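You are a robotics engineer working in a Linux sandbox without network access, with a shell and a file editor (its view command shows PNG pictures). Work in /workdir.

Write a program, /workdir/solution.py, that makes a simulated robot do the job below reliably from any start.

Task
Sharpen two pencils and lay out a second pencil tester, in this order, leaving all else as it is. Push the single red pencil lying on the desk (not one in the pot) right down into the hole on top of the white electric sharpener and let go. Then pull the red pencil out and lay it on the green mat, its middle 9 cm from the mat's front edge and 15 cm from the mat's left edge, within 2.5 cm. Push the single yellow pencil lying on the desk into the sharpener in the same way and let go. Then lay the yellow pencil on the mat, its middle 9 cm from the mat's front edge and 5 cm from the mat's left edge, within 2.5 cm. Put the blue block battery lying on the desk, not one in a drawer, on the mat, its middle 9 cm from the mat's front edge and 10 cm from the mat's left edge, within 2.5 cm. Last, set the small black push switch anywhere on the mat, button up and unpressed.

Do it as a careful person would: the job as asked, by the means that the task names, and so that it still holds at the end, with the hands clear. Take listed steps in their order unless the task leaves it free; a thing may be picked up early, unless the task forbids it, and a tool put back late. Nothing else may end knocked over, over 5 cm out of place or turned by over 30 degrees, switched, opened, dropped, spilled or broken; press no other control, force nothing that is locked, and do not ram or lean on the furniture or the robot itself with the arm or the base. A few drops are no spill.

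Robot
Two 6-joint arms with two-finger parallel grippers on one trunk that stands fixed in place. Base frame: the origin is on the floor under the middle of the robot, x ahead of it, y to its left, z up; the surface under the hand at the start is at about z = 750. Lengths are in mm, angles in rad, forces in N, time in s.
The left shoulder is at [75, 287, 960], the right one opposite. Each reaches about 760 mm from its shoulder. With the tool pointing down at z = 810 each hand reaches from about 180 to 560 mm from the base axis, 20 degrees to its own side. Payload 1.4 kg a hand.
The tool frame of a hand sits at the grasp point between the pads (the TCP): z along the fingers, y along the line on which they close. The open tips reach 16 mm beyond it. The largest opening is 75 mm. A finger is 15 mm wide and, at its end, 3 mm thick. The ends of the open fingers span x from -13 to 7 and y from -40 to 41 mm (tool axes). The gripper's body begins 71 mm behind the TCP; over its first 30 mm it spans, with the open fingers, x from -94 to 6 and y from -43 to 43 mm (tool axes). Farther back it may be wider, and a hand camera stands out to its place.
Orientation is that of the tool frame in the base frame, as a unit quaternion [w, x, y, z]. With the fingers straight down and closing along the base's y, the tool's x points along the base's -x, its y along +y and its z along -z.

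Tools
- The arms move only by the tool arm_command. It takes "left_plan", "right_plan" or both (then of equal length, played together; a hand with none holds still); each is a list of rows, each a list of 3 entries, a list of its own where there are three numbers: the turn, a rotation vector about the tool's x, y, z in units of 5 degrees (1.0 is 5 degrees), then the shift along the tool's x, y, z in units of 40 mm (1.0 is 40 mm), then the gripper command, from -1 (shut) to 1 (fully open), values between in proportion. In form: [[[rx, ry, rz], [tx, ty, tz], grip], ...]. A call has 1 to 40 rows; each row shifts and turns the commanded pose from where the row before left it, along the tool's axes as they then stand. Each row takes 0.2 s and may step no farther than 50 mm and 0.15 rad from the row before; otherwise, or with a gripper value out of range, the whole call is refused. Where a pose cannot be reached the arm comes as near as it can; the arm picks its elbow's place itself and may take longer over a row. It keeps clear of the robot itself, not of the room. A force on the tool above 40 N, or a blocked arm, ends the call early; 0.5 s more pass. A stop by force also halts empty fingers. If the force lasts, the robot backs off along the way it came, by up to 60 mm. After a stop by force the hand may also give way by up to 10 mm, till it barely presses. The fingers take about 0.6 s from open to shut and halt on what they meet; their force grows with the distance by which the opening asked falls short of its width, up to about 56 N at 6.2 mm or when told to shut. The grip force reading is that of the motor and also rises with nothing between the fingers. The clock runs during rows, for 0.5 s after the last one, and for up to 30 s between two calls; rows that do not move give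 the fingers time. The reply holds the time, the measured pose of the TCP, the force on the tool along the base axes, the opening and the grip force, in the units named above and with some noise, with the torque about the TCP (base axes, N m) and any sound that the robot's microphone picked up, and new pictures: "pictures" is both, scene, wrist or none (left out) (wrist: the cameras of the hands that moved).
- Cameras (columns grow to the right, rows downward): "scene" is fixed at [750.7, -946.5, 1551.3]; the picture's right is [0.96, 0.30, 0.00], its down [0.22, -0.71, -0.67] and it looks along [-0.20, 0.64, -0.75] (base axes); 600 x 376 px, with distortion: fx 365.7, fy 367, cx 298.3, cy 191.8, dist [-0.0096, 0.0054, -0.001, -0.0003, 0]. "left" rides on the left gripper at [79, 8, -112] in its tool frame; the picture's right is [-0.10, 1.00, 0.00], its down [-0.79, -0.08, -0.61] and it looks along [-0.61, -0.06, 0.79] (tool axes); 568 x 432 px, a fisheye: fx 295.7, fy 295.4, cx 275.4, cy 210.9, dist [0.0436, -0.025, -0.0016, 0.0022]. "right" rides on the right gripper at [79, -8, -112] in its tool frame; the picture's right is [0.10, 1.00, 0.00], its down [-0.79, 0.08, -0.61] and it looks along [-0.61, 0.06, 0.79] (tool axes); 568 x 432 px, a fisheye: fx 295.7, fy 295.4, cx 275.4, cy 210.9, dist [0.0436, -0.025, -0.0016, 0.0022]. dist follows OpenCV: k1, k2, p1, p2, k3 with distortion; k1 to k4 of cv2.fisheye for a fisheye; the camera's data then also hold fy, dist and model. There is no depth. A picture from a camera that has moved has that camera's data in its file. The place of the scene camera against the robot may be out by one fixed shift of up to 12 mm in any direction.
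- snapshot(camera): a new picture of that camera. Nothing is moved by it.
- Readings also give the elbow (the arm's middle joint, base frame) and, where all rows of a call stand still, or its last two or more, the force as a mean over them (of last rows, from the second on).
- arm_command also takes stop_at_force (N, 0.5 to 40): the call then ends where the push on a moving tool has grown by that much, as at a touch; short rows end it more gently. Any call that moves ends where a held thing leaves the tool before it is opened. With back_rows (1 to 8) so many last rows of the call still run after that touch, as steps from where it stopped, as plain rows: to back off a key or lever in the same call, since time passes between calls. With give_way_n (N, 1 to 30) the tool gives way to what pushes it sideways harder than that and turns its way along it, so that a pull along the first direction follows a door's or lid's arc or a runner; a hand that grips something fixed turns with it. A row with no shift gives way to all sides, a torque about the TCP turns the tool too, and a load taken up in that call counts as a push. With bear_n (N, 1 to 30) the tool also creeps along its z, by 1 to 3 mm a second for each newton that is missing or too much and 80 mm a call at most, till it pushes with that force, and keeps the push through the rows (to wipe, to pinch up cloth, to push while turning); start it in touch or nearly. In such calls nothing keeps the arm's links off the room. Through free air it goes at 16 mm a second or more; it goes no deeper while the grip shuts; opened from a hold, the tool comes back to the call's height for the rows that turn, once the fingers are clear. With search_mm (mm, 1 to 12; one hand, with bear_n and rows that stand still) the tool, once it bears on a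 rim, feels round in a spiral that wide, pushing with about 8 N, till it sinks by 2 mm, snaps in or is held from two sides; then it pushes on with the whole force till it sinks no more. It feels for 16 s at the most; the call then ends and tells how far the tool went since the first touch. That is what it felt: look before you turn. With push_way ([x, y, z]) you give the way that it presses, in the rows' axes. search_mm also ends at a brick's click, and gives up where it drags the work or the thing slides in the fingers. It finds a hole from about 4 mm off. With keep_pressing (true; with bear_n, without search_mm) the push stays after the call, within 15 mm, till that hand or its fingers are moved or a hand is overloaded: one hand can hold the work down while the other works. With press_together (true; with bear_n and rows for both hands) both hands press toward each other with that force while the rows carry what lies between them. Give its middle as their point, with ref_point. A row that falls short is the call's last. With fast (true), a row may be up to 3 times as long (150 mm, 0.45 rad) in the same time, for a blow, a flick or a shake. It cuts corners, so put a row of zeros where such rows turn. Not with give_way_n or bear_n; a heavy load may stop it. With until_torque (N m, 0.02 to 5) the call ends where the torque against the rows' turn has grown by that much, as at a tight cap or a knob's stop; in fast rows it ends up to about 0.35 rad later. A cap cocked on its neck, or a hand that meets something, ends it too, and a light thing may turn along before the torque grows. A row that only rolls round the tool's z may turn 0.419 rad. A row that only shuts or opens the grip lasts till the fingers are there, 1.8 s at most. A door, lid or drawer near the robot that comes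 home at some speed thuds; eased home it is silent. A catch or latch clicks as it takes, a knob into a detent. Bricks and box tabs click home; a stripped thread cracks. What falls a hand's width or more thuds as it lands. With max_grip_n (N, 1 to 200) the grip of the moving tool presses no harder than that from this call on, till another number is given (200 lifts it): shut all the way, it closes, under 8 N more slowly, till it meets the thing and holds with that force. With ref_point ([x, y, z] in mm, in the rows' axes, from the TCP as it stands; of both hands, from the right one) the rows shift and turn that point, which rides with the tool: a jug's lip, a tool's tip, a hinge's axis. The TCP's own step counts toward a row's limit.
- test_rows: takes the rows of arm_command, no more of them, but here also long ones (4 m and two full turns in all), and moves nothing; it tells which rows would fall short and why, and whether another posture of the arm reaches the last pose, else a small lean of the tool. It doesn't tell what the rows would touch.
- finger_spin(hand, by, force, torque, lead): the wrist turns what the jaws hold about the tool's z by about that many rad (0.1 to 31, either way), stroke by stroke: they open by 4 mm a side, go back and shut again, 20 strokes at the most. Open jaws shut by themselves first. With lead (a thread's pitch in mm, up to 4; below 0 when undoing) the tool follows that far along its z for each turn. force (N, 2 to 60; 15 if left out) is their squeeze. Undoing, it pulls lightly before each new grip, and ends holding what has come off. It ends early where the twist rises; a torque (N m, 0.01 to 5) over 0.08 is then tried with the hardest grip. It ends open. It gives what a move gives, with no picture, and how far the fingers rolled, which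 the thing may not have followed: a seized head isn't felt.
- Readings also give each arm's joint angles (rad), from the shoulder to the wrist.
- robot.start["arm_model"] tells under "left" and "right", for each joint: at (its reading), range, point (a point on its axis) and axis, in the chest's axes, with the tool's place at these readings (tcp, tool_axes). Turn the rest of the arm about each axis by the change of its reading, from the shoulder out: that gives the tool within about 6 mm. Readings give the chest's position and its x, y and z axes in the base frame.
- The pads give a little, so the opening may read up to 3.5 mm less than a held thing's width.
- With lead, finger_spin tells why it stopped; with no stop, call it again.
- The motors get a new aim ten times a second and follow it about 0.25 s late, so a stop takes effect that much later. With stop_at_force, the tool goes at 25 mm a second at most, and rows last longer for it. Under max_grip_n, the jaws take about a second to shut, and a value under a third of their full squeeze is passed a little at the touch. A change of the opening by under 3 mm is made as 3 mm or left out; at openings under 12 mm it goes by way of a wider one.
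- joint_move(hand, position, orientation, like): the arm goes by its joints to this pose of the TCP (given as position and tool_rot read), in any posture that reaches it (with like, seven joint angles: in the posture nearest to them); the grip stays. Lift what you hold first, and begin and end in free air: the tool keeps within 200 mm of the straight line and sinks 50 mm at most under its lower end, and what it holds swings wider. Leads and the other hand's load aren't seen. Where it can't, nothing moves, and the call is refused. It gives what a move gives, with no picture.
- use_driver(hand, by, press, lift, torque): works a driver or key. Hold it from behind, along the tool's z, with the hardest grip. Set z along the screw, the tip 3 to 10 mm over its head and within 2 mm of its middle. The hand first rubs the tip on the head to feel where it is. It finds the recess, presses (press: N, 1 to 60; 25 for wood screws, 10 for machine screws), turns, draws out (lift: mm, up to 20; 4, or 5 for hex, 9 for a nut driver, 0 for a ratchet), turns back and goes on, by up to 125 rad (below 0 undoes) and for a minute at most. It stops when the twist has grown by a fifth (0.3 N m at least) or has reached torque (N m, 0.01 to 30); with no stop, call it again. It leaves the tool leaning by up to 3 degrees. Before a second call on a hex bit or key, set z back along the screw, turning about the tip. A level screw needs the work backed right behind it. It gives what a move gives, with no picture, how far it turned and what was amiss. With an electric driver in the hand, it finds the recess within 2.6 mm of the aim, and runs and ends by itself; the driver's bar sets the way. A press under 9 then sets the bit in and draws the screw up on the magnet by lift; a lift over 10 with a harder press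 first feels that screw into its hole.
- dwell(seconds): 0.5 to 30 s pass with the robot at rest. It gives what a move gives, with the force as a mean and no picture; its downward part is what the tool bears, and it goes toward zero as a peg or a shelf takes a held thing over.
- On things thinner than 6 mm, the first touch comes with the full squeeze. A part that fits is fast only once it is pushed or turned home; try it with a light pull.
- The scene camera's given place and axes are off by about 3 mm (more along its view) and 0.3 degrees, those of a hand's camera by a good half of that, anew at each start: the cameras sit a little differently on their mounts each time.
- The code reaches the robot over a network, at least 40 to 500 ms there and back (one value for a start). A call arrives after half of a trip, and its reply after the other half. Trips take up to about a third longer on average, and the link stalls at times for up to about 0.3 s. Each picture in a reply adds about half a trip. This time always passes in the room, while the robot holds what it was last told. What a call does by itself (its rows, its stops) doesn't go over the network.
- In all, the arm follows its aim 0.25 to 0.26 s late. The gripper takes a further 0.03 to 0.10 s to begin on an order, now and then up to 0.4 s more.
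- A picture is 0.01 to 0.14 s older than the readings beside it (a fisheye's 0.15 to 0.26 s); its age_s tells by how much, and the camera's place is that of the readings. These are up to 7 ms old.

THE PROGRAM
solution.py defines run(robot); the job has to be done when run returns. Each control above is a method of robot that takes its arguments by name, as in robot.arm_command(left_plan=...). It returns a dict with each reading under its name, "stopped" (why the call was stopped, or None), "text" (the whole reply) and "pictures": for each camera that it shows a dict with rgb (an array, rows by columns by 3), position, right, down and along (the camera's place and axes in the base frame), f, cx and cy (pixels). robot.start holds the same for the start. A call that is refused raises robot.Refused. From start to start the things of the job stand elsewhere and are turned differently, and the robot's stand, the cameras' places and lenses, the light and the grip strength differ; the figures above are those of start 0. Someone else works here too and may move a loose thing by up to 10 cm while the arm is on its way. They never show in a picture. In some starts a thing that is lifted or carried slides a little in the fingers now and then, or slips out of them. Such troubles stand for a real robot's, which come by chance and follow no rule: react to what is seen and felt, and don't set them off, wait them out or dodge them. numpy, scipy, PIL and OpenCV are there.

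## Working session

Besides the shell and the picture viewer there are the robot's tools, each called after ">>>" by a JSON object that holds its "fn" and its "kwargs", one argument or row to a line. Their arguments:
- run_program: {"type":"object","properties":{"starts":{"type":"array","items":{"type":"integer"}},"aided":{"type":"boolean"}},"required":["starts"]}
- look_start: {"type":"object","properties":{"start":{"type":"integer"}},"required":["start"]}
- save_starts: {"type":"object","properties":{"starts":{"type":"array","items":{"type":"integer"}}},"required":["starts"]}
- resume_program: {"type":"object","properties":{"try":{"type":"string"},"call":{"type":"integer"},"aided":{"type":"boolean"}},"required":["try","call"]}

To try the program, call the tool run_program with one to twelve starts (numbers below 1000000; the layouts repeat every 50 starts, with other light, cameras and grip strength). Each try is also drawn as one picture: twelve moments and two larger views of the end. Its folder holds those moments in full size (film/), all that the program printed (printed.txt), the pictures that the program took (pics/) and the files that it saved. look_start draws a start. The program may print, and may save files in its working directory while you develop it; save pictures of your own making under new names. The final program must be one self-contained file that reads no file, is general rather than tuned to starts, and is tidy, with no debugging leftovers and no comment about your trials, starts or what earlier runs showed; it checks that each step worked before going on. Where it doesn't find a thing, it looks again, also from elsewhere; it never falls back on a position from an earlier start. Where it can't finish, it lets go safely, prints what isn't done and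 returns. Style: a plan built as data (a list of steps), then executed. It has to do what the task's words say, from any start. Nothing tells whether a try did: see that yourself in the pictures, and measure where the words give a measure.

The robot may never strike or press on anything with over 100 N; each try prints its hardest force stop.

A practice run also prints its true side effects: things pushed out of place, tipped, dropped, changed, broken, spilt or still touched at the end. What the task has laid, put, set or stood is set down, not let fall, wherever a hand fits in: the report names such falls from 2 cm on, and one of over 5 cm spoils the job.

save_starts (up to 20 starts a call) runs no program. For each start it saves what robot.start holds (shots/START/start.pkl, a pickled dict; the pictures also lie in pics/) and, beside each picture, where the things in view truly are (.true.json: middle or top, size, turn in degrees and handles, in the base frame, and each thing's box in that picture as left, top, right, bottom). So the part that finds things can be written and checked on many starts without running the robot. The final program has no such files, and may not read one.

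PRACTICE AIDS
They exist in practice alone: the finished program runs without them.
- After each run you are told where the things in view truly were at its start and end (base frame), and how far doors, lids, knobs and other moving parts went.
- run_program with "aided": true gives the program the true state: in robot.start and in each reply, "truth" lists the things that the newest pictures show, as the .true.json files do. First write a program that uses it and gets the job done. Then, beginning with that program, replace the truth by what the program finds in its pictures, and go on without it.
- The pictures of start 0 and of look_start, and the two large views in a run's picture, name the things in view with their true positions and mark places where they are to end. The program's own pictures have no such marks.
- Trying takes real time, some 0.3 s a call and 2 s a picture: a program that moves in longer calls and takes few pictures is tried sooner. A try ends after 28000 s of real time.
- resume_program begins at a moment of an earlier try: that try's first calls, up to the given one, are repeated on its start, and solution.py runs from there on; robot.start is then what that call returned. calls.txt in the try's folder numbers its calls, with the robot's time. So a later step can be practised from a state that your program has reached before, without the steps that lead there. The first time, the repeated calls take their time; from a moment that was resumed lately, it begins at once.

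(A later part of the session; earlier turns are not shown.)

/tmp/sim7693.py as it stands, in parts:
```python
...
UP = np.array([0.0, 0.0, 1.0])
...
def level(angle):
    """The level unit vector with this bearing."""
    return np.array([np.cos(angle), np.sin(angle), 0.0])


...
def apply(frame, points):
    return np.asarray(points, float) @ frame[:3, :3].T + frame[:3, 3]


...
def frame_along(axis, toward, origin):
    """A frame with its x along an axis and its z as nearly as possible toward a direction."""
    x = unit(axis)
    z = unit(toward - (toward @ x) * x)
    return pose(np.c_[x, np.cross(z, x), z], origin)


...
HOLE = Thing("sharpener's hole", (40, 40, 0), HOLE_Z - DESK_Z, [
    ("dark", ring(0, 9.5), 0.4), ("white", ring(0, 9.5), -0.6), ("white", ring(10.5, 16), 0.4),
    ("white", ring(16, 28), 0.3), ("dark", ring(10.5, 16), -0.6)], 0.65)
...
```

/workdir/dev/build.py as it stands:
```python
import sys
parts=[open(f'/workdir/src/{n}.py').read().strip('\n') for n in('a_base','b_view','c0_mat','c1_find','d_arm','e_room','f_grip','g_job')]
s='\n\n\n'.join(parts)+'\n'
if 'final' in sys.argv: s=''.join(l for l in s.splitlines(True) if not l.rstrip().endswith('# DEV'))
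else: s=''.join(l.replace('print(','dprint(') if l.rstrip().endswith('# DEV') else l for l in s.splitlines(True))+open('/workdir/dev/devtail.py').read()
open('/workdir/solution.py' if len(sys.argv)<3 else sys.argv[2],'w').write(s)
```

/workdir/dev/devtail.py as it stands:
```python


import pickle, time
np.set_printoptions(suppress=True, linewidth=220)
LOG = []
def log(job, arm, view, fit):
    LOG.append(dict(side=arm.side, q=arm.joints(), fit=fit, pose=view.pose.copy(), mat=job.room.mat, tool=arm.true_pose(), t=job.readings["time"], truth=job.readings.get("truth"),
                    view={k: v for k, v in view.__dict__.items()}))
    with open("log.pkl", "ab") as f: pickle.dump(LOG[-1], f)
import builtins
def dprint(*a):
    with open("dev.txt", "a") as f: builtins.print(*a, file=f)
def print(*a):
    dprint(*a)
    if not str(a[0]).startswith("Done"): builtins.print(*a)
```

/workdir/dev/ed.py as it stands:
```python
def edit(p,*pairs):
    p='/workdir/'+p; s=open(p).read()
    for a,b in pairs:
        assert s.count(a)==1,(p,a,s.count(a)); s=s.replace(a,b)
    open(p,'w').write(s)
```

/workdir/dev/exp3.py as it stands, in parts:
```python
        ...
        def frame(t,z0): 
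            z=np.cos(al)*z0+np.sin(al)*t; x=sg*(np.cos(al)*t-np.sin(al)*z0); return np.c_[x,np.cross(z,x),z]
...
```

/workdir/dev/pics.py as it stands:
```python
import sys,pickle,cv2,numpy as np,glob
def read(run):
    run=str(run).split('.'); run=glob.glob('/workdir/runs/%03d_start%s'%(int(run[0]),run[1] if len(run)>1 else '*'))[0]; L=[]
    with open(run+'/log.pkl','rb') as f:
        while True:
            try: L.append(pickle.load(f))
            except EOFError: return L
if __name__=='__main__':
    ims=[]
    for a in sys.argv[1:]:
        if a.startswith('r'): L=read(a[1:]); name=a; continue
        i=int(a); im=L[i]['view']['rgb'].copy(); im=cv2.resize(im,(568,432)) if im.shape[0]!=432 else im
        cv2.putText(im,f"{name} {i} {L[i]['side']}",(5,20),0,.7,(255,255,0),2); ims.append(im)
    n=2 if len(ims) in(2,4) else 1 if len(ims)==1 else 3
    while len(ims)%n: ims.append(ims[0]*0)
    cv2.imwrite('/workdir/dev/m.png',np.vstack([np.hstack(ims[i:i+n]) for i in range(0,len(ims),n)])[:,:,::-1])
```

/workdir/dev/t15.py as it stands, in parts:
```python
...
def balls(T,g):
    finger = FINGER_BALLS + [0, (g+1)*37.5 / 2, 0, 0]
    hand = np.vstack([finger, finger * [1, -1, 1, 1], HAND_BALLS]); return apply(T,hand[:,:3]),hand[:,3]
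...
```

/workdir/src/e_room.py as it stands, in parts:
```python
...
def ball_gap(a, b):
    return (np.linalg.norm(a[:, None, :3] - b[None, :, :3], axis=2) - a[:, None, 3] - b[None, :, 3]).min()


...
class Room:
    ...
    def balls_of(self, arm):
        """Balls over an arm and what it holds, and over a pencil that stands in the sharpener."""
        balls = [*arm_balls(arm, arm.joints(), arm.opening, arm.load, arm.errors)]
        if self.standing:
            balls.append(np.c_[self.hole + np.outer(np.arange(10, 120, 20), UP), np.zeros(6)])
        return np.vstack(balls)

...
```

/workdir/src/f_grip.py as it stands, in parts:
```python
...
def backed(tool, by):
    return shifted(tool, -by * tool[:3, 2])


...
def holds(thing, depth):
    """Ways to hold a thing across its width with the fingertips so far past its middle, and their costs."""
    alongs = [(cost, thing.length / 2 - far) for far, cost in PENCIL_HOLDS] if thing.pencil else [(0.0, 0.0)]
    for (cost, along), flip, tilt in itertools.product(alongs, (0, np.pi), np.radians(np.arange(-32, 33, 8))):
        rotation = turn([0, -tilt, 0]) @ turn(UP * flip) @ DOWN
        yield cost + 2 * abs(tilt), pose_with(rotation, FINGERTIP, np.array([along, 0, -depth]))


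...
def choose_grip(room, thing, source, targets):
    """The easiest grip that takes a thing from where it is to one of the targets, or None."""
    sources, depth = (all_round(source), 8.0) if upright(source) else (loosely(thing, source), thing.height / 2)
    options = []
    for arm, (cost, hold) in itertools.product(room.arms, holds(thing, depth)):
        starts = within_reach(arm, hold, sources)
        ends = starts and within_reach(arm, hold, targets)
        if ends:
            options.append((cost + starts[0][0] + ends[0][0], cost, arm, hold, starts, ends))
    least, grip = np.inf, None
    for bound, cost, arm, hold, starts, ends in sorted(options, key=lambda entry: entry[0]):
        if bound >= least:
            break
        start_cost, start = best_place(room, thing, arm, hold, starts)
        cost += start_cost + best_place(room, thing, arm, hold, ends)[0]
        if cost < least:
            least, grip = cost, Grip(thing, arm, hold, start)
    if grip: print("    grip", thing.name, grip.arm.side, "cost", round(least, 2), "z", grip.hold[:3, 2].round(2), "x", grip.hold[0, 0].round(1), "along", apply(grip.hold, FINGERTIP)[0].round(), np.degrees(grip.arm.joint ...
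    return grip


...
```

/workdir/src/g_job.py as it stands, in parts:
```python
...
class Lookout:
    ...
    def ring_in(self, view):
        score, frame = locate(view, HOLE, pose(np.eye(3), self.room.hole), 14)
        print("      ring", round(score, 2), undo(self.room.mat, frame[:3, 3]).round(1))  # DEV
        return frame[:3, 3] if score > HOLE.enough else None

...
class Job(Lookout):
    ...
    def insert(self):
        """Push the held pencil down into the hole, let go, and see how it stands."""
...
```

>>> {"fn": "run_program", "kwargs": {
  "starts": [16,3609,28,5,39],
  "aided": true
}}

```text
start 16: the program ran to its end; ended at 391 s after 195 calls; force stops 0; side effects: none; picture: runs/033_start16/film.png
truly, at the start (base frame, mm): blunt pencil middle [304.0, -9.0, 753.0], turned 0.0 degrees; sharpener hole top [490.0, 170.0, 810.0], turned -90.0 degrees; craft mat middle [666.0, -300.0, 751.0], turned -90.0 degrees; blunt pencil middle [347.0, 20.0, 753.0], turned 180.0 degrees; block battery middle [374.0, -100.0, 759.0], turned -90.0 degrees; push switch middle [195.0, -137.0, 753.0], turned -72.0 degrees; push switch button middle [195.0, -137.0, 759.0], slid to -0.0 (shut 0.0, open 2.0); electric pencil sharpener middle [490.0, 170.0, 798.0], turned -90.0 degrees; shavings drawer middle [475.0, 170.0, 764.0], slid to 0.0 (shut 0.0, open 48.0); beech block middle [403.0, 311.0, 754.0], turned -103.0 degrees; acrylic bar middle [437.0, 294.0, 752.0], turned -88.0 degrees; glued pencil middle [627.0, -218.0, 762.0], turned 9.0 degrees; steel bar middle [471.0, 318.0, 752.0], turned -96.0 degrees; glued pencil middle [631.0, -252.0, 762.0], turned 9.0 degrees; copper strip middle [505.0, 300.0, 751.0], turned -81.0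 degrees; taped battery middle [644.0, -232.0, 762.0], turned -81.0 degrees
truly, at the end (base frame, mm): blunt pencil middle [532.0, -150.0, 756.0], turned 158.0 degrees; sharpener hole top [489.0, 171.0, 810.0], turned -89.0 degrees; craft mat middle [666.0, -300.0, 751.0], turned -90.0 degrees; blunt pencil middle [529.0, -51.0, 756.0], turned 0.0 degrees; block battery middle [535.0, -96.0, 762.0], turned -89.0 degrees; push switch middle [481.0, -177.0, 756.0], turned 1.0 degrees; beech block middle [403.0, 311.0, 754.0], turned -103.0 degrees; acrylic bar middle [437.0, 294.0, 752.0], turned -88.0 degrees; finished pencil tester middle [272.0, 550.0, 762.0], turned -90.0 degrees; glass test dish middle [445.0, 420.0, 765.0], turned -90.0 degrees; steel bar middle [471.0, 318.0, 752.0], turned -96.0 degrees; water beaker middle [440.0, 525.0, 796.0], turned -90.0 degrees; electric pencil sharpener middle [489.0, 171.0, 798.0], turned -89.0 degrees; copper strip middle [505.0, 300.0, 751.0], turned -81.0 degrees; tape strip middle [499.0, -447.0, 754.0], its own corners [[480.0, -437.0, 754.0], [479.0, -456.0, 754.0], [518.0, -457.0, 758.0], [518.0, -438.0, 758.0]], 100% lying open; shavings drawer middle [474.0, 170.0, 764.0], slid to 0.0 (shut 0.0, open 48.0)
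truly, parts that move: push switch button slides from 0 (shut) to 2 (open) mm: -0 at the start, -0 to -0 on the way, -0 at the end; shavings drawer slides from 0 (shut) to 48 (open) mm: 0 at the start, 0 to 0 on the way, 0 at the end; tester button slides from 0 (shut) to 2 (open) mm: -0 at the start, -0 to -0 on the way, -0 at the end; top right parts cabinet drawer slides from 0 (shut) to 125 (open) mm: 0 at the start, 0 to 0 on the way, 0 at the end; sharpener power switch turns from -10 (shut) to 10 (open) degrees: 10 at the start, 10 to 10 on the way, 10 at the end; lamp button slides from 0 (shut) to 3 (open) mm: -0 at the start, -0 to -0 on the way, -0 at the end; middle right parts cabinet drawer slides from 0 (shut) to 125 (open) mm: 0 at the start, 0 to 0 on the way, 0 at the end

start 3609: the program ran to its end; ended at 348 s after 183 calls; force stops 0; side effects: none; picture: runs/033_start3609/film.png
truly, at the start (base frame, mm): blunt pencil middle [302.0, 218.0, 753.0], turned 45.0 degrees; sharpener hole top [262.0, 502.0, 810.0], turned -45.0 degrees; craft mat middle [718.0, 294.0, 751.0], turned -45.0 degrees; blunt pencil middle [251.0, 282.0, 753.0], turned -135.0 degrees; block battery middle [371.0, 229.0, 759.0], turned -45.0 degrees; push switch middle [223.0, 60.0, 753.0], turned -9.0 degrees; electric pencil sharpener middle [262.0, 502.0, 798.0], turned -45.0 degrees; shavings drawer middle [251.0, 491.0, 764.0], slid to 0.0 (shut 0.0, open 48.0); acrylic bar middle [136.0, 552.0, 752.0], turned -43.0 degrees; copper strip middle [180.0, 605.0, 751.0], turned -36.0 degrees; sharpener cord middle [375.0, 626.0, 763.0]; beech block middle [100.0, 540.0, 754.0], turned -58.0 degrees; steel bar middle [144.0, 593.0, 752.0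], turned -51.0 degrees; block battery middle [470.0, 590.0, 774.0], turned -60.0 degrees; glass test dish middle [53.0, 647.0, 765.0], turned -45.0 degrees; led middle [331.0, 831.0, 959.0], turned 51.0 degrees
truly, at the end (base frame, mm): blunt pencil middle [518.0, 302.0, 756.0], turned 44.0 degrees; sharpener hole top [262.0, 502.0, 810.0], turned -45.0 degrees; craft mat middle [718.0, 294.0, 751.0], turned -45.0 degrees; blunt pencil middle [444.0, 376.0, 756.0], turned 44.0 degrees; block battery middle [480.0, 341.0, 762.0], turned -45.0 degrees; push switch middle [517.0, 235.0, 756.0], turned 89.0 degrees; electric pencil sharpener middle [262.0, 502.0, 798.0], turned -45.0 degrees; shavings drawer middle [251.0, 491.0, 764.0], slid to 0.0 (shut 0.0, open 48.0); acrylic bar middle [136.0, 552.0, 752.0], turned -43.0 degrees; beech block middle [100.0, 540.0, 754.0], turned -58.0 degrees; steel bar middle [144.0, 593.0, 752.0], turned -51.0 degrees; push switch button middle [517.0, 235.0, 762.0], slid to -0.0 (shut 0.0, open 2.0); sharpener cord middle [375.0, 626.0, 763.0]; block battery middle [470.0, 590.0, 774.0], turned -60.0 degrees; glass test dish middle [53.0, 647.0, 765.0], turned -45.0 degrees
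truly, parts that move: shavings drawer slides from 0 (shut) to 48 (open) mm: 0 at the start, 0 to 0 on the way, 0 at the end; push switch button slides from 0 (shut) to 2 (open) mm: -0 at the start, -0 to -0 on the way, -0 at the end; sharpener power switch turns from -10 (shut) to 10 (open) degrees: 10 at the start, 10 to 10 on the way, 10 at the end; top right parts cabinet drawer slides from 0 (shut) to 125 (open) mm: 0 at the start, 0 to 0 on the way, 0 at the end; lamp button slides from 0 (shut) to 3 (open) mm: -0 at the start, -0 to -0 on the way, -0 at the end
Trouble: the hands' cameras saw too little of the mat

start 28: the program ran to its end; ended at 374 s after 218 calls; force stops 0; side effects: none; picture: runs/033_start28/film.png
truly, at the start (base frame, mm): blunt pencil middle [379.0, -39.0, 753.0], turned 0.0 degrees; sharpener hole top [540.0, 170.0, 810.0], turned -90.0 degrees; craft mat middle [716.0, -300.0, 751.0], turned -90.0 degrees; blunt pencil middle [399.0, 4.0, 753.0], turned 180.0 degrees; block battery middle [424.0, -100.0, 759.0], turned -90.0 degrees; push switch middle [371.0, -174.0, 753.0], turned -14.0 degrees; electric pencil sharpener middle [540.0, 170.0, 798.0], turned -90.0 degrees; shavings drawer middle [525.0, 170.0, 764.0], slid to 0.0 (shut 0.0, open 48.0); beech block middle [453.0, 311.0, 754.0], turned -103.0 degrees; acrylic bar middle [487.0, 294.0, 752.0], turned -88.0 degrees; steel bar middle [521.0, 318.0, 752.0], turned -96.0 degrees
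truly, at the end (base frame, mm): blunt pencil middle [581.0, -152.0, 756.0], turned 159.0 degrees; sharpener hole top [540.0, 170.0, 810.0], turned -90.0 degrees; craft mat middle [716.0, -300.0, 751.0], turned -90.0 degrees; blunt pencil middle [578.0, -54.0, 756.0], turned -3.0 degrees; block battery middle [585.0, -99.0, 762.0], turned -90.0 degrees; push switch middle [528.0, -184.0, 756.0], turned -45.0 degrees; beech block middle [453.0, 311.0, 754.0], turned -103.0 degrees; finished pencil tester middle [322.0, 550.0, 762.0], turned -90.0 degrees; acrylic bar middle [487.0, 294.0, 752.0], turned -88.0 degrees; glass test dish middle [495.0, 420.0, 765.0], turned -90.0 degrees; steel bar middle [521.0, 318.0, 752.0], turned -96.0 degrees; water beaker middle [490.0, 525.0, 796.0], turned -90.0 degrees; electric pencil sharpener middle [540.0, 170.0, 798.0], turned -90.0 degrees; copper strip middle [555.0, 300.0, 751.0], turned -81.0 degrees; shavings drawer middle [525.0, 169.0, 764.0], slid to 0.0 (shut 0.0, open 48.0); tape strip middle [549.0, -447.0, 754.0], its own corners [[529.0, -437.0, 754.0], [529.0, -456.0, 754.0], [568.0, -457.0, 758.0], [568.0, -438.0, 758.0]], 100% lying open
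truly, parts that move: shavings drawer slides from 0 (shut) to 48 (open) mm: 0 at the start, 0 to 0 on the way, 0 at the end; tester button slides from 0 (shut) to 2 (open) mm: -0 at the start, -0 to -0 on the way, -0 at the end; push switch button slides from 0 (shut) to 2 (open) mm: -0 at the start, -0 to -0 on the way, -0 at the end; middle right parts cabinet drawer slides from 0 (shut) to 125 (open) mm: 0 at the start, 0 to 0 on the way, 0 at the end; top right parts cabinet drawer slides from 0 (shut) to 125 (open) mm: 0 at the start, 0 to 0 on the way, 0 at the end; sharpener power switch turns from -10 (shut) to 10 (open) degrees: 10 at the start, 10 to 10 on the way, 10 at the end
Trouble: the yellow pencil has met the hole's rim
Trouble: the yellow pencil has met the hole's rim

start 5: the program ran to its end; ended at 371 s after 196 calls; force stops 0; side effects: none; picture: runs/033_start5/film.png
truly, at the start (base frame, mm): blunt pencil middle [318.0, -58.0, 753.0], turned 0.0 degrees; sharpener hole top [490.0, 170.0, 810.0], turned -90.0 degrees; craft mat middle [666.0, -300.0, 751.0], turned -90.0 degrees; blunt pencil middle [346.0, 4.0, 753.0], turned 180.0 degrees; block battery middle [374.0, -100.0, 759.0], turned -90.0 degrees; push switch middle [240.0, -236.0, 753.0], turned -1.0 degrees; electric pencil sharpener middle [490.0, 170.0, 798.0], turned -90.0 degrees; shavings drawer middle [475.0, 170.0, 764.0], slid to 0.0 (shut 0.0, open 48.0); beech block middle [403.0, 311.0, 754.0], turned -103.0 degrees; acrylic bar middle [437.0, 294.0, 752.0], turned -88.0 degrees; release card middle [501.0, -480.0, 753.0], turned -87.0 degrees; glued pencil middle [627.0, -218.0, 762.0], turned 9.0 degrees; glued pencil middle [631.0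, -252.0, 762.0], turned 9.0 degrees; wire middle [636.0, -230.0, 772.0]; steel bar middle [471.0, 318.0, 752.0], turned -96.0 degrees; copper strip middle [505.0, 300.0, 751.0], turned -81.0 degrees
truly, at the end (base frame, mm): blunt pencil middle [531.0, -157.0, 756.0], turned -2.0 degrees; sharpener hole top [490.0, 170.0, 810.0], turned -90.0 degrees; craft mat middle [666.0, -300.0, 751.0], turned -90.0 degrees; blunt pencil middle [528.0, -56.0, 756.0], turned 0.0 degrees; block battery middle [533.0, -100.0, 762.0], turned -90.0 degrees; push switch middle [480.0, -204.0, 756.0], turned -46.0 degrees; beech block middle [403.0, 311.0, 754.0], turned -103.0 degrees; acrylic bar middle [437.0, 294.0, 752.0], turned -88.0 degrees; finished pencil tester middle [272.0, 550.0, 762.0], turned -90.0 degrees; glass test dish middle [445.0, 420.0, 765.0], turned -90.0 degrees; steel bar middle [471.0, 318.0, 752.0], turned -96.0 degrees; water beaker middle [440.0, 525.0, 796.0], turned -90.0 degrees; electric pencil sharpener middle [490.0, 170.0, 798.0], turned -90.0 degrees; copper strip middle [505.0, 300.0, 751.0], turned -81.0 degrees; tape strip middle [499.0, -447.0, 754.0], its own corners [[480.0, -437.0, 754.0], [479.0, -456.0, 754.0], [518.0, -457.0, 758.0], [518.0, -438.0, 758.0]], 100% lying open; shavings drawer middle [475.0, 170.0, 764.0], slid to 0.0 (shut 0.0, open 48.0)
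truly, parts that move: shavings drawer slides from 0 (shut) to 48 (open) mm: 0 at the start, 0 to 0 on the way, 0 at the end; push switch button slides from 0 (shut) to 2 (open) mm: -0 at the start, -0 to -0 on the way, -0 at the end; top right parts cabinet drawer slides from 0 (shut) to 125 (open) mm: 0 at the start, 0 to 0 on the way, 0 at the end; tester button slides from 0 (shut) to 2 (open) mm: -0 at the start, -0 to -0 on the way, -0 at the end
Trouble: the left arm has no free way
Trouble: the left arm has no free way
Trouble: the left arm has no free way
Trouble: the left arm has no free way
Trouble: the left arm has no free way
Trouble: the left arm has no free way
Trouble: the left arm has no free way

start 39: the program ran to its end; ended at 398 s after 204 calls; force stops 0; side effects: none; picture: runs/033_start39/film.png
truly, at the start (base frame, mm): blunt pencil middle [397.0, -42.0, 753.0], turned -45.0 degrees; sharpener hole top [679.0, -14.0, 810.0], turned -135.0 degrees; craft mat middle [471.0, -471.0, 751.0], turned -135.0 degrees; blunt pencil middle [472.0, 6.0, 753.0], turned 135.0 degrees; block battery middle [406.0, -123.0, 759.0], turned -135.0 degrees; push switch middle [302.0, 78.0, 753.0], turned -149.0 degrees; tape strip middle [227.0, -481.0, 754.0], its own corners [[219.0, -461.0, 754.0], [206.0, -475.0, 754.0], [234.0, -501.0, 758.0], [247.0, -488.0, 758.0]], 100% lying open; release card middle [227.0, -482.0, 753.0], turned -132.0 degrees; glued pencil middle [480.0, -412.0, 762.0], turned -36.0 degrees; glued pencil middle [502.0, -385.0, 762.0], turned -36.0 degrees; wire middle [499.0, -401.0, 772.0]; taped battery middle [503.0, -407.0, 762.0], turned -126.0 degrees; tape strip middle [205.0, -506.0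, 754.0], its own corners [[195.0, -486.0, 754.0], [183.0, -501.0, 754.0], [214.0, -525.0, 758.0], [226.0, -511.0, 758.0]], 100% lying open; wire middle [443.0, -520.0, 754.0]; led middle [146.0, -524.0, 756.0], turned -115.0 degrees; pencil middle [244.0, -590.0, 756.0], turned -47.0 degrees
truly, at the end (base frame, mm): blunt pencil middle [483.0, -270.0, 756.0], turned 135.0 degrees; sharpener hole top [680.0, -14.0, 810.0], turned -134.0 degrees; craft mat middle [471.0, -471.0, 751.0], turned -135.0 degrees; blunt pencil middle [554.0, -199.0, 756.0], turned -57.0 degrees; block battery middle [518.0, -237.0, 762.0], turned -135.0 degrees; push switch middle [410.0, -270.0, 756.0], turned 135.0 degrees; release card middle [227.0, -482.0, 753.0], turned -132.0 degrees; push switch button middle [410.0, -270.0, 762.0], slid to -0.0 (shut 0.0, open 2.0); tape strip middle [205.0, -506.0, 754.0], its own corners [[195.0, -486.0, 754.0], [183.0, -501.0, 754.0], [214.0, -525.0, 758.0], [226.0, -511.0, 758.0]], 100% lying open; led middle [146.0, -524.0, 756.0], turned -115.0 degrees; glued pencil middle [480.0, -412.0, 762.0], turned -36.0 degrees; wire middle [499.0, -401.0, 772.0]; glued pencil middle [502.0, -385.0, 762.0], turned -36.0 degrees; pencil middle [244.0, -590.0, 756.0], turned -47.0 degrees; brass wool tin middle [67.0, -527.0, 766.0], turned -135.0 degrees; taped battery middle [503.0, -407.0, 762.0], turned -126.0 degrees
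truly, parts that move: shavings drawer slides from 0 (shut) to 48 (open) mm: 0 at the start, 0 to 0 on the way, 0 at the end; push switch button slides from 0 (shut) to 2 (open) mm: -0 at the start, -0 to -0 on the way, -0 at the end; top right parts cabinet drawer slides from 0 (shut) to 125 (open) mm: 0 at the start, 0 to 0 on the way, 0 at the end; sharpener power switch turns from -10 (shut) to 10 (open) degrees: 10 at the start, 10 to 10 on the way, 10 at the end
```

```bash
cd /workdir && python3 dev/t30.py 33 | cut -c1-90; echo; grep -B4 -A3 "no free way" runs/033_start5/dev.txt | grep -v "notice\|ring \|sight\|press" | cut -c1-230 | head -42; echo; grep -v "notice\|sight\|press" runs/033_start28/dev.txt | sed -n '/Done: lay the red/,/Done: push the yellow/p' | grep -v where | cut -c1-130
```

```text
033_start16 right no  [8.19, 0.12, 8.5, -0.3, -0.5, 11.0]
033_start16 left fit [6.39, 0.82, -0.68, 1.4, 0.09, 12.0]
033_start28 right no  [7.51, 0.1, 13.75, 5.1, 0.03, 14.0]
033_start28 left fit [10.81, 0.83, -0.27, -0.4, 0.66, 15.0]
033_start3609 left fit [9.57, 0.75, -1.74, -6.3, -0.31, 10.0]
033_start3609 left fit [10.02, 0.73, -1.7, -2.3, 0.11, 13.0]
033_start39 right no  [2.27, 0.1, 2.28, -2.1, -0.4, 15.0]
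033_start39 right no  [5.5, 0.1, 14.93, -3.0, -0.41, 12.0]
033_start5 left fit [2.78, 0.8, 0.53, 0.3, -1.11, 10.0]
033_start5 left fit [6.94, 0.77, -0.82, 1.0, 0.81, 10.0]

      standing (array([  1.9,   2.9, -34.5]), array([ 0.05,  0.12, -0.99]), array([40.4,  1.1, -0.2]))
Done: push the yellow pencil into the sharpener
    grip yellow pencil left cost 1.77 z [ 0.53  0.   -0.85] x -0.8 along -5.0 [-4. 42. 88. 50. 38. 85.]
      slack 0.58 0.49 
Trouble: the left arm has no free way
      where ['attempt:1568', 'lay:1547', 'pick_up:1235', 'take:1284', 'pull_out:1326', 'hand_to:1204', 'travel:982'] [[-10.0, -8.0, 105.0, 83.0, 90.0, -9.0], [-10.0, -8.0, 105.0, 82.0, 90.0, -10.0]]
    grip yellow pencil left cost 1.95 z [ 0.53  0.   -0.85] x -0.8 along -5.0 [ -4.  34. 104.  29.  38. 101.]
      slack 0.3 0.41 
Trouble: the left arm has no free way
      where ['attempt:1568', 'lay:1547', 'pick_up:1235', 'take:1284', 'pull_out:1326', 'hand_to:1204', 'travel:982'] [[-9.0, -8.0, 105.0, 83.0, 90.0, -9.0], [-10.0, -8.0, 105.0, 82.0, 90.0, -10.0]]
    grip yellow pencil left cost 2.53 z [ 0.41  0.   -0.91] x -0.9 along -37.0 [ -5.  32. 104.  29.  30. 101.]
      slack 0.29 0.44 upright
Trouble: the left arm has no free way
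      where ['attempt:1568', 'lay:1547', 'pick_up:1235', 'take:1284', 'pull_out:1326', 'hand_to:1204', 'travel:982'] [[-10.0, -7.0, 104.0, 83.0, 90.0, -10.0], [-10.0, -8.0, 105.0, 82.0, 90.0, -10.0]]
    grip yellow pencil left cost 2.57 z [ 0.53  0.   -0.85] x -0.8 along -5.0 [-4. 42. 88. 50. 38. 85.]
      slack 0.58 0.49 
Trouble: the left arm has no free way
      where ['attempt:1568', 'lay:1547', 'pick_up:1235', 'take:1284', 'pull_out:1326', 'hand_to:1204', 'travel:982'] [[-10.0, -8.0, 104.0, 83.0, 90.0, -10.0], [-10.0, -8.0, 105.0, 82.0, 90.0, -10.0]]
    grip yellow pencil left cost 2.65 z [ 0.53  0.   -0.85] x -0.8 along -37.0 [ -3.  30. 102.  34.  38. 102.]
      slack 0.28 0.4 
Trouble: the left arm has no free way
      where ['attempt:1568', 'lay:1547', 'pick_up:1235', 'take:1284', 'pull_out:1326', 'hand_to:1204', 'travel:982'] [[-9.0, -7.0, 104.0, 83.0, 90.0, -10.0], [-10.0, -8.0, 105.0, 82.0, 90.0, -10.0]]
    grip yellow pencil left cost 2.75 z [ 0.53  0.   -0.85] x -0.8 along -5.0 [ -4.  34. 104.  29.  38. 101.]
      slack 0.3 0.41 
Trouble: the left arm has no free way
      where ['attempt:1568', 'lay:1547', 'pick_up:1235', 'take:1284', 'pull_out:1326', 'hand_to:1204', 'travel:982'] [[-10.0, -7.0, 105.0, 83.0, 90.0, -10.0], [-10.0, -8.0, 105.0, 82.0, 90.0, -10.0]]
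    grip yellow pencil left cost 2.84 z [ 0.41  0.   -0.91] x -0.9 along -37.0 [-5. 42. 86. 55. 30. 82.]
      slack 0.49 0.37 upright
Trouble: the left arm has no free way
      where ['attempt:1568', 'lay:1547', 'pick_up:1235', 'take:1284', 'pull_out:1326', 'hand_to:1204', 'travel:982'] [[-10.0, -7.0, 105.0, 82.0, 90.0, -10.0], [-10.0, -8.0, 105.0, 82.0, 90.0, -10.0]]
    grip yellow pencil left cost 2.84 z [ 0.41  0.   -0.91] x -0.9 along -5.0 [-5. 46. 87. 51. 30. 81.]
      slack 0.49 0.45 upright

Done: lay the red pencil on the mat
    grip yellow pencil right cost 1.58 z [-0.  0. -1.] x 1.0 along -20.0 [36. 62. 60. 54. 86. 33.]
      slack 0.56 0.39 
      look 19 right 141 [ 1.3 -0.3 -1.1] [ 0.1 -0.  -0. ] [0.4 0.5 0.4]
      look 20 right 143 [ 1.5 -0.1 -0. ] [-0.1  0.  -0.1] [0.5 0.5 0.4]
      shut 6.4 49.6
      slack 0.74 0.76 upright
      look 21 right 160 no fit
      look 22 left 164 [ 0.3 -1.   0.1] [-0.  -0.1  0.1] [1.4 1.8 1.5]
      look 23 left 167 no fit
      ring 0.64 [ 48.2 171.   94. ]
      ring 0.74 [ 44.8 168.5  94. ]
      ring 0.64 [ 48.2 171.   94. ]
      ring 0.74 [ 44.8 168.5  94. ]
      in hand [ 3.8 -1.1 -1.6] [-0. -0.  0.]
      look 24 left 172 no fit
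      ring 0.77 [ 44.8 168.5  94. ]
      near [ 0.  -0.2  8.2] [-0.9 -0.2  5.6]
      in 4 [-0.1 -1.1 -1.3] [0.2, 0.7, 1.7]
      in 13 [ 2.8  1.8 -5.2] [-0.2, -0.8, 2.3]
Trouble: the yellow pencil has met the hole's rim
      slack 0.64 0.84 upright
      look 25 right 183 no fit
      look 26 left 188 [-0.1 -1.3  0.4] [ 0.1 -0.   0.1] [1.3 1.7 1.4]
      look 27 left 192 no fit
      ring 0.65 [ 48.2 171.   94. ]
      ring 0.77 [ 44.2 168.   94. ]
      ring 0.65 [ 48.2 171.   94. ]
      ring 0.77 [ 44.2 168.   94. ]
      in hand [ 0.2  1.  -2.2] [ 0.   1.3 -0. ]
      look 28 left 198 no fit
      ring 0.79 [ 44.2 168.   94. ]
      near [-0.2  0.8  8.3] [-0.5 -0.5  7.4]
      in 4 [-1.4 -0.2 -3.9] [-0.5, 1.1, 1.2]
      in 13 [ 1.9  1.4 -4.5] [-0.9, -0.4, 3.0]
Trouble: the yellow pencil has met the hole's rim
      slack 0.55 0.55 upright
      look 29 right 210 no fit
      look 30 left 214 [ 0.  -0.8  1.3] [ 0.1 -0.   0. ] [1.3 1.7 1.5]
      look 31 left 217 no fit
      ring 0.64 [ 48.2 171.   94. ]
      ring 0.73 [ 44.8 168.5  94. ]
      ring 0.64 [ 48.2 171.   94. ]
      ring 0.73 [ 44.8 168.5  94. ]
      in hand [-2.7  1.5  2.8] [-0.  -0.6  0. ]
      look 32 left 220 no fit
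      ring 0.76 [ 45.2 168.5  94. ]
      near [0.4 0.5 9.6] [-0.7  0.5  6.5]
      in 4 [-0.3 -0.1 -1.2] [-0.1, 0.5, 1.8]
      in 13 [ 1.9  1.5 -8.5] [1.0, 0.1, 1.1]
      look 33 right 236 no fit
      look 34 left 236 no fit
      ring 0.82 [ 44.8 168.5  94. ]
      standing (array([  7.2,  -0.2, -45.6]), array([ 0.03,  0.02, -1.  ]), array([29.2,  0.9, -5.7]))
Done: push the yellow pencil into the sharpener
```

```bash
cd /workdir && cat runs/01[7-9]*/dev.txt runs/02*/dev.txt runs/03*/dev.txt | grep "^ *ring" | sort -u | python3 -c "
import sys,re,numpy as np
A=np.array([[float(x) for x in re.findall(r'-?\d+\.\d*',l)] for l in sys.stdin])
for a,b in ((0,.3),(.3,.45),(.45,.55),(.55,.65),(.65,.72),(.72,.8),(.8,1.1)):
    m=(A[:,0]>=a)&(A[:,0]<b); e=np.hypot(A[m,1]-49.2,A[m,2]-170.3)
    print(a,b,m.sum(),np.percentile(e,[50,90,100]).round(1) if m.any() else '')
"; python3 dev/pics.py r33.28 22 23 24
```

```text
0 0.3 0 
0.3 0.45 0 
0.45 0.55 0 
0.55 0.65 3 [1.6 1.7 1.7]
0.65 0.72 63 [2.1 3.  4. ]
0.72 0.8 167 [1.9 3.9 6.3]
0.8 1.1 452 [ 1.7  3.6 10.9]
```

View /workdir/dev/m.png

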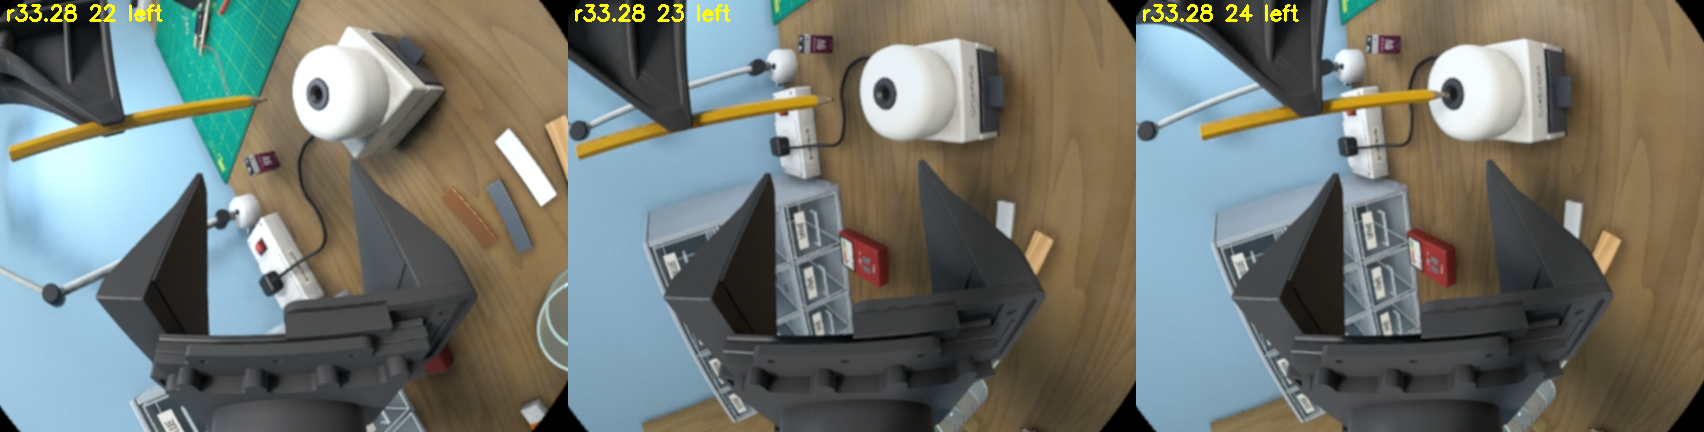

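```bash
cd /workdir && python3 - <<'E'
import sys; sys.path.insert(0,'/workdir/dev')
from ed import edit
edit('src/g_job.py',("return frame[:3, 3] if score > HOLE.enough else None","return frame[:3, 3] if score > 0.7 * HOLE.enough else None"))
edit('src/e_room.py',
("""            balls.append(np.c_[self.hole + np.outer(np.arange(10, 120, 20), UP), np.zeros(6)])
""","""            axis = -self.places[self.standing][:3, 0] if self.standing in self.places else UP
            balls.append(np.c_[self.hole + np.outer(np.arange(10, 120, 20), axis), np.zeros(6)])
"""))
E
python3 dev/build.py; python3 - <<'E'
import numpy as np, solution as S
for th in (S.RED,S.YELLOW):
    hole=np.array([0,0,847.]); place=S.frame_along(-S.UP,S.level(0),hole+(th.length/2-37)*S.UP)
    pen=np.c_[hole+np.outer(np.arange(10,120,20),S.UP),np.zeros(6)]; G=[]
    for c,h in S.holds(th,8.0):
        tool=S.backed(place@h,S.BACK_OFF); op=35
        f=(S.FINGER_BALLS+[0,op/2,0,0])[:,None]*[[1,1,1,1],[1,-1,1,1]]; hand=np.vstack([*f,S.HAND_BALLS])
        G.append(S.ball_gap(np.c_[S.apply(tool,hand[:,:3]),hand[:,3]],pen)-15)
    print(np.percentile(G,[0,10,50,100]).round(1))
E
```

```text
[ 8.8 10.5 14.5 33.7]
[ 8.8 10.5 14.5 33.7]
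```

```bash
cd /workdir && sed -i 's/(all_round(source), 8.0)/(all_round(source), 9.0)/' src/f_grip.py && python3 dev/build.py && python3 dev/sim.py 8 0.5 0 > /tmp/sim8.txt 2>&1; cut -c1-260 /tmp/sim8.txt
```

```text
50 of 50
45:0.09/12 49:0.09/12 9:0.10/12 13:0.10/13 21:0.10/12 48:0.10/12 1:0.11/13 8:0.11/15 16:0.11/13 32:0.11/12 37:0.11/12 44:0.11/12 5:0.12/13 26:0.12/12 28:0.12/12 36:0.12/13 33:0.13/12 30:0.14/13 31:0.14/12 12:0.15/12 11:0.16/12 24:0.18/12 15:0.20/12 0:0.21/13 1
```

```bash
cd /workdir && python3 dev/build.py final && wc solution.py && grep -n "DEV" solution.py | head; awk 'length>120' solution.py | wc -l; python3 -m py_compile solution.py && echo ok; grep -n "open(\|pickle\|truth" solution.py | head
```

```text
 1579  9280 75947 solution.py
0
ok
```

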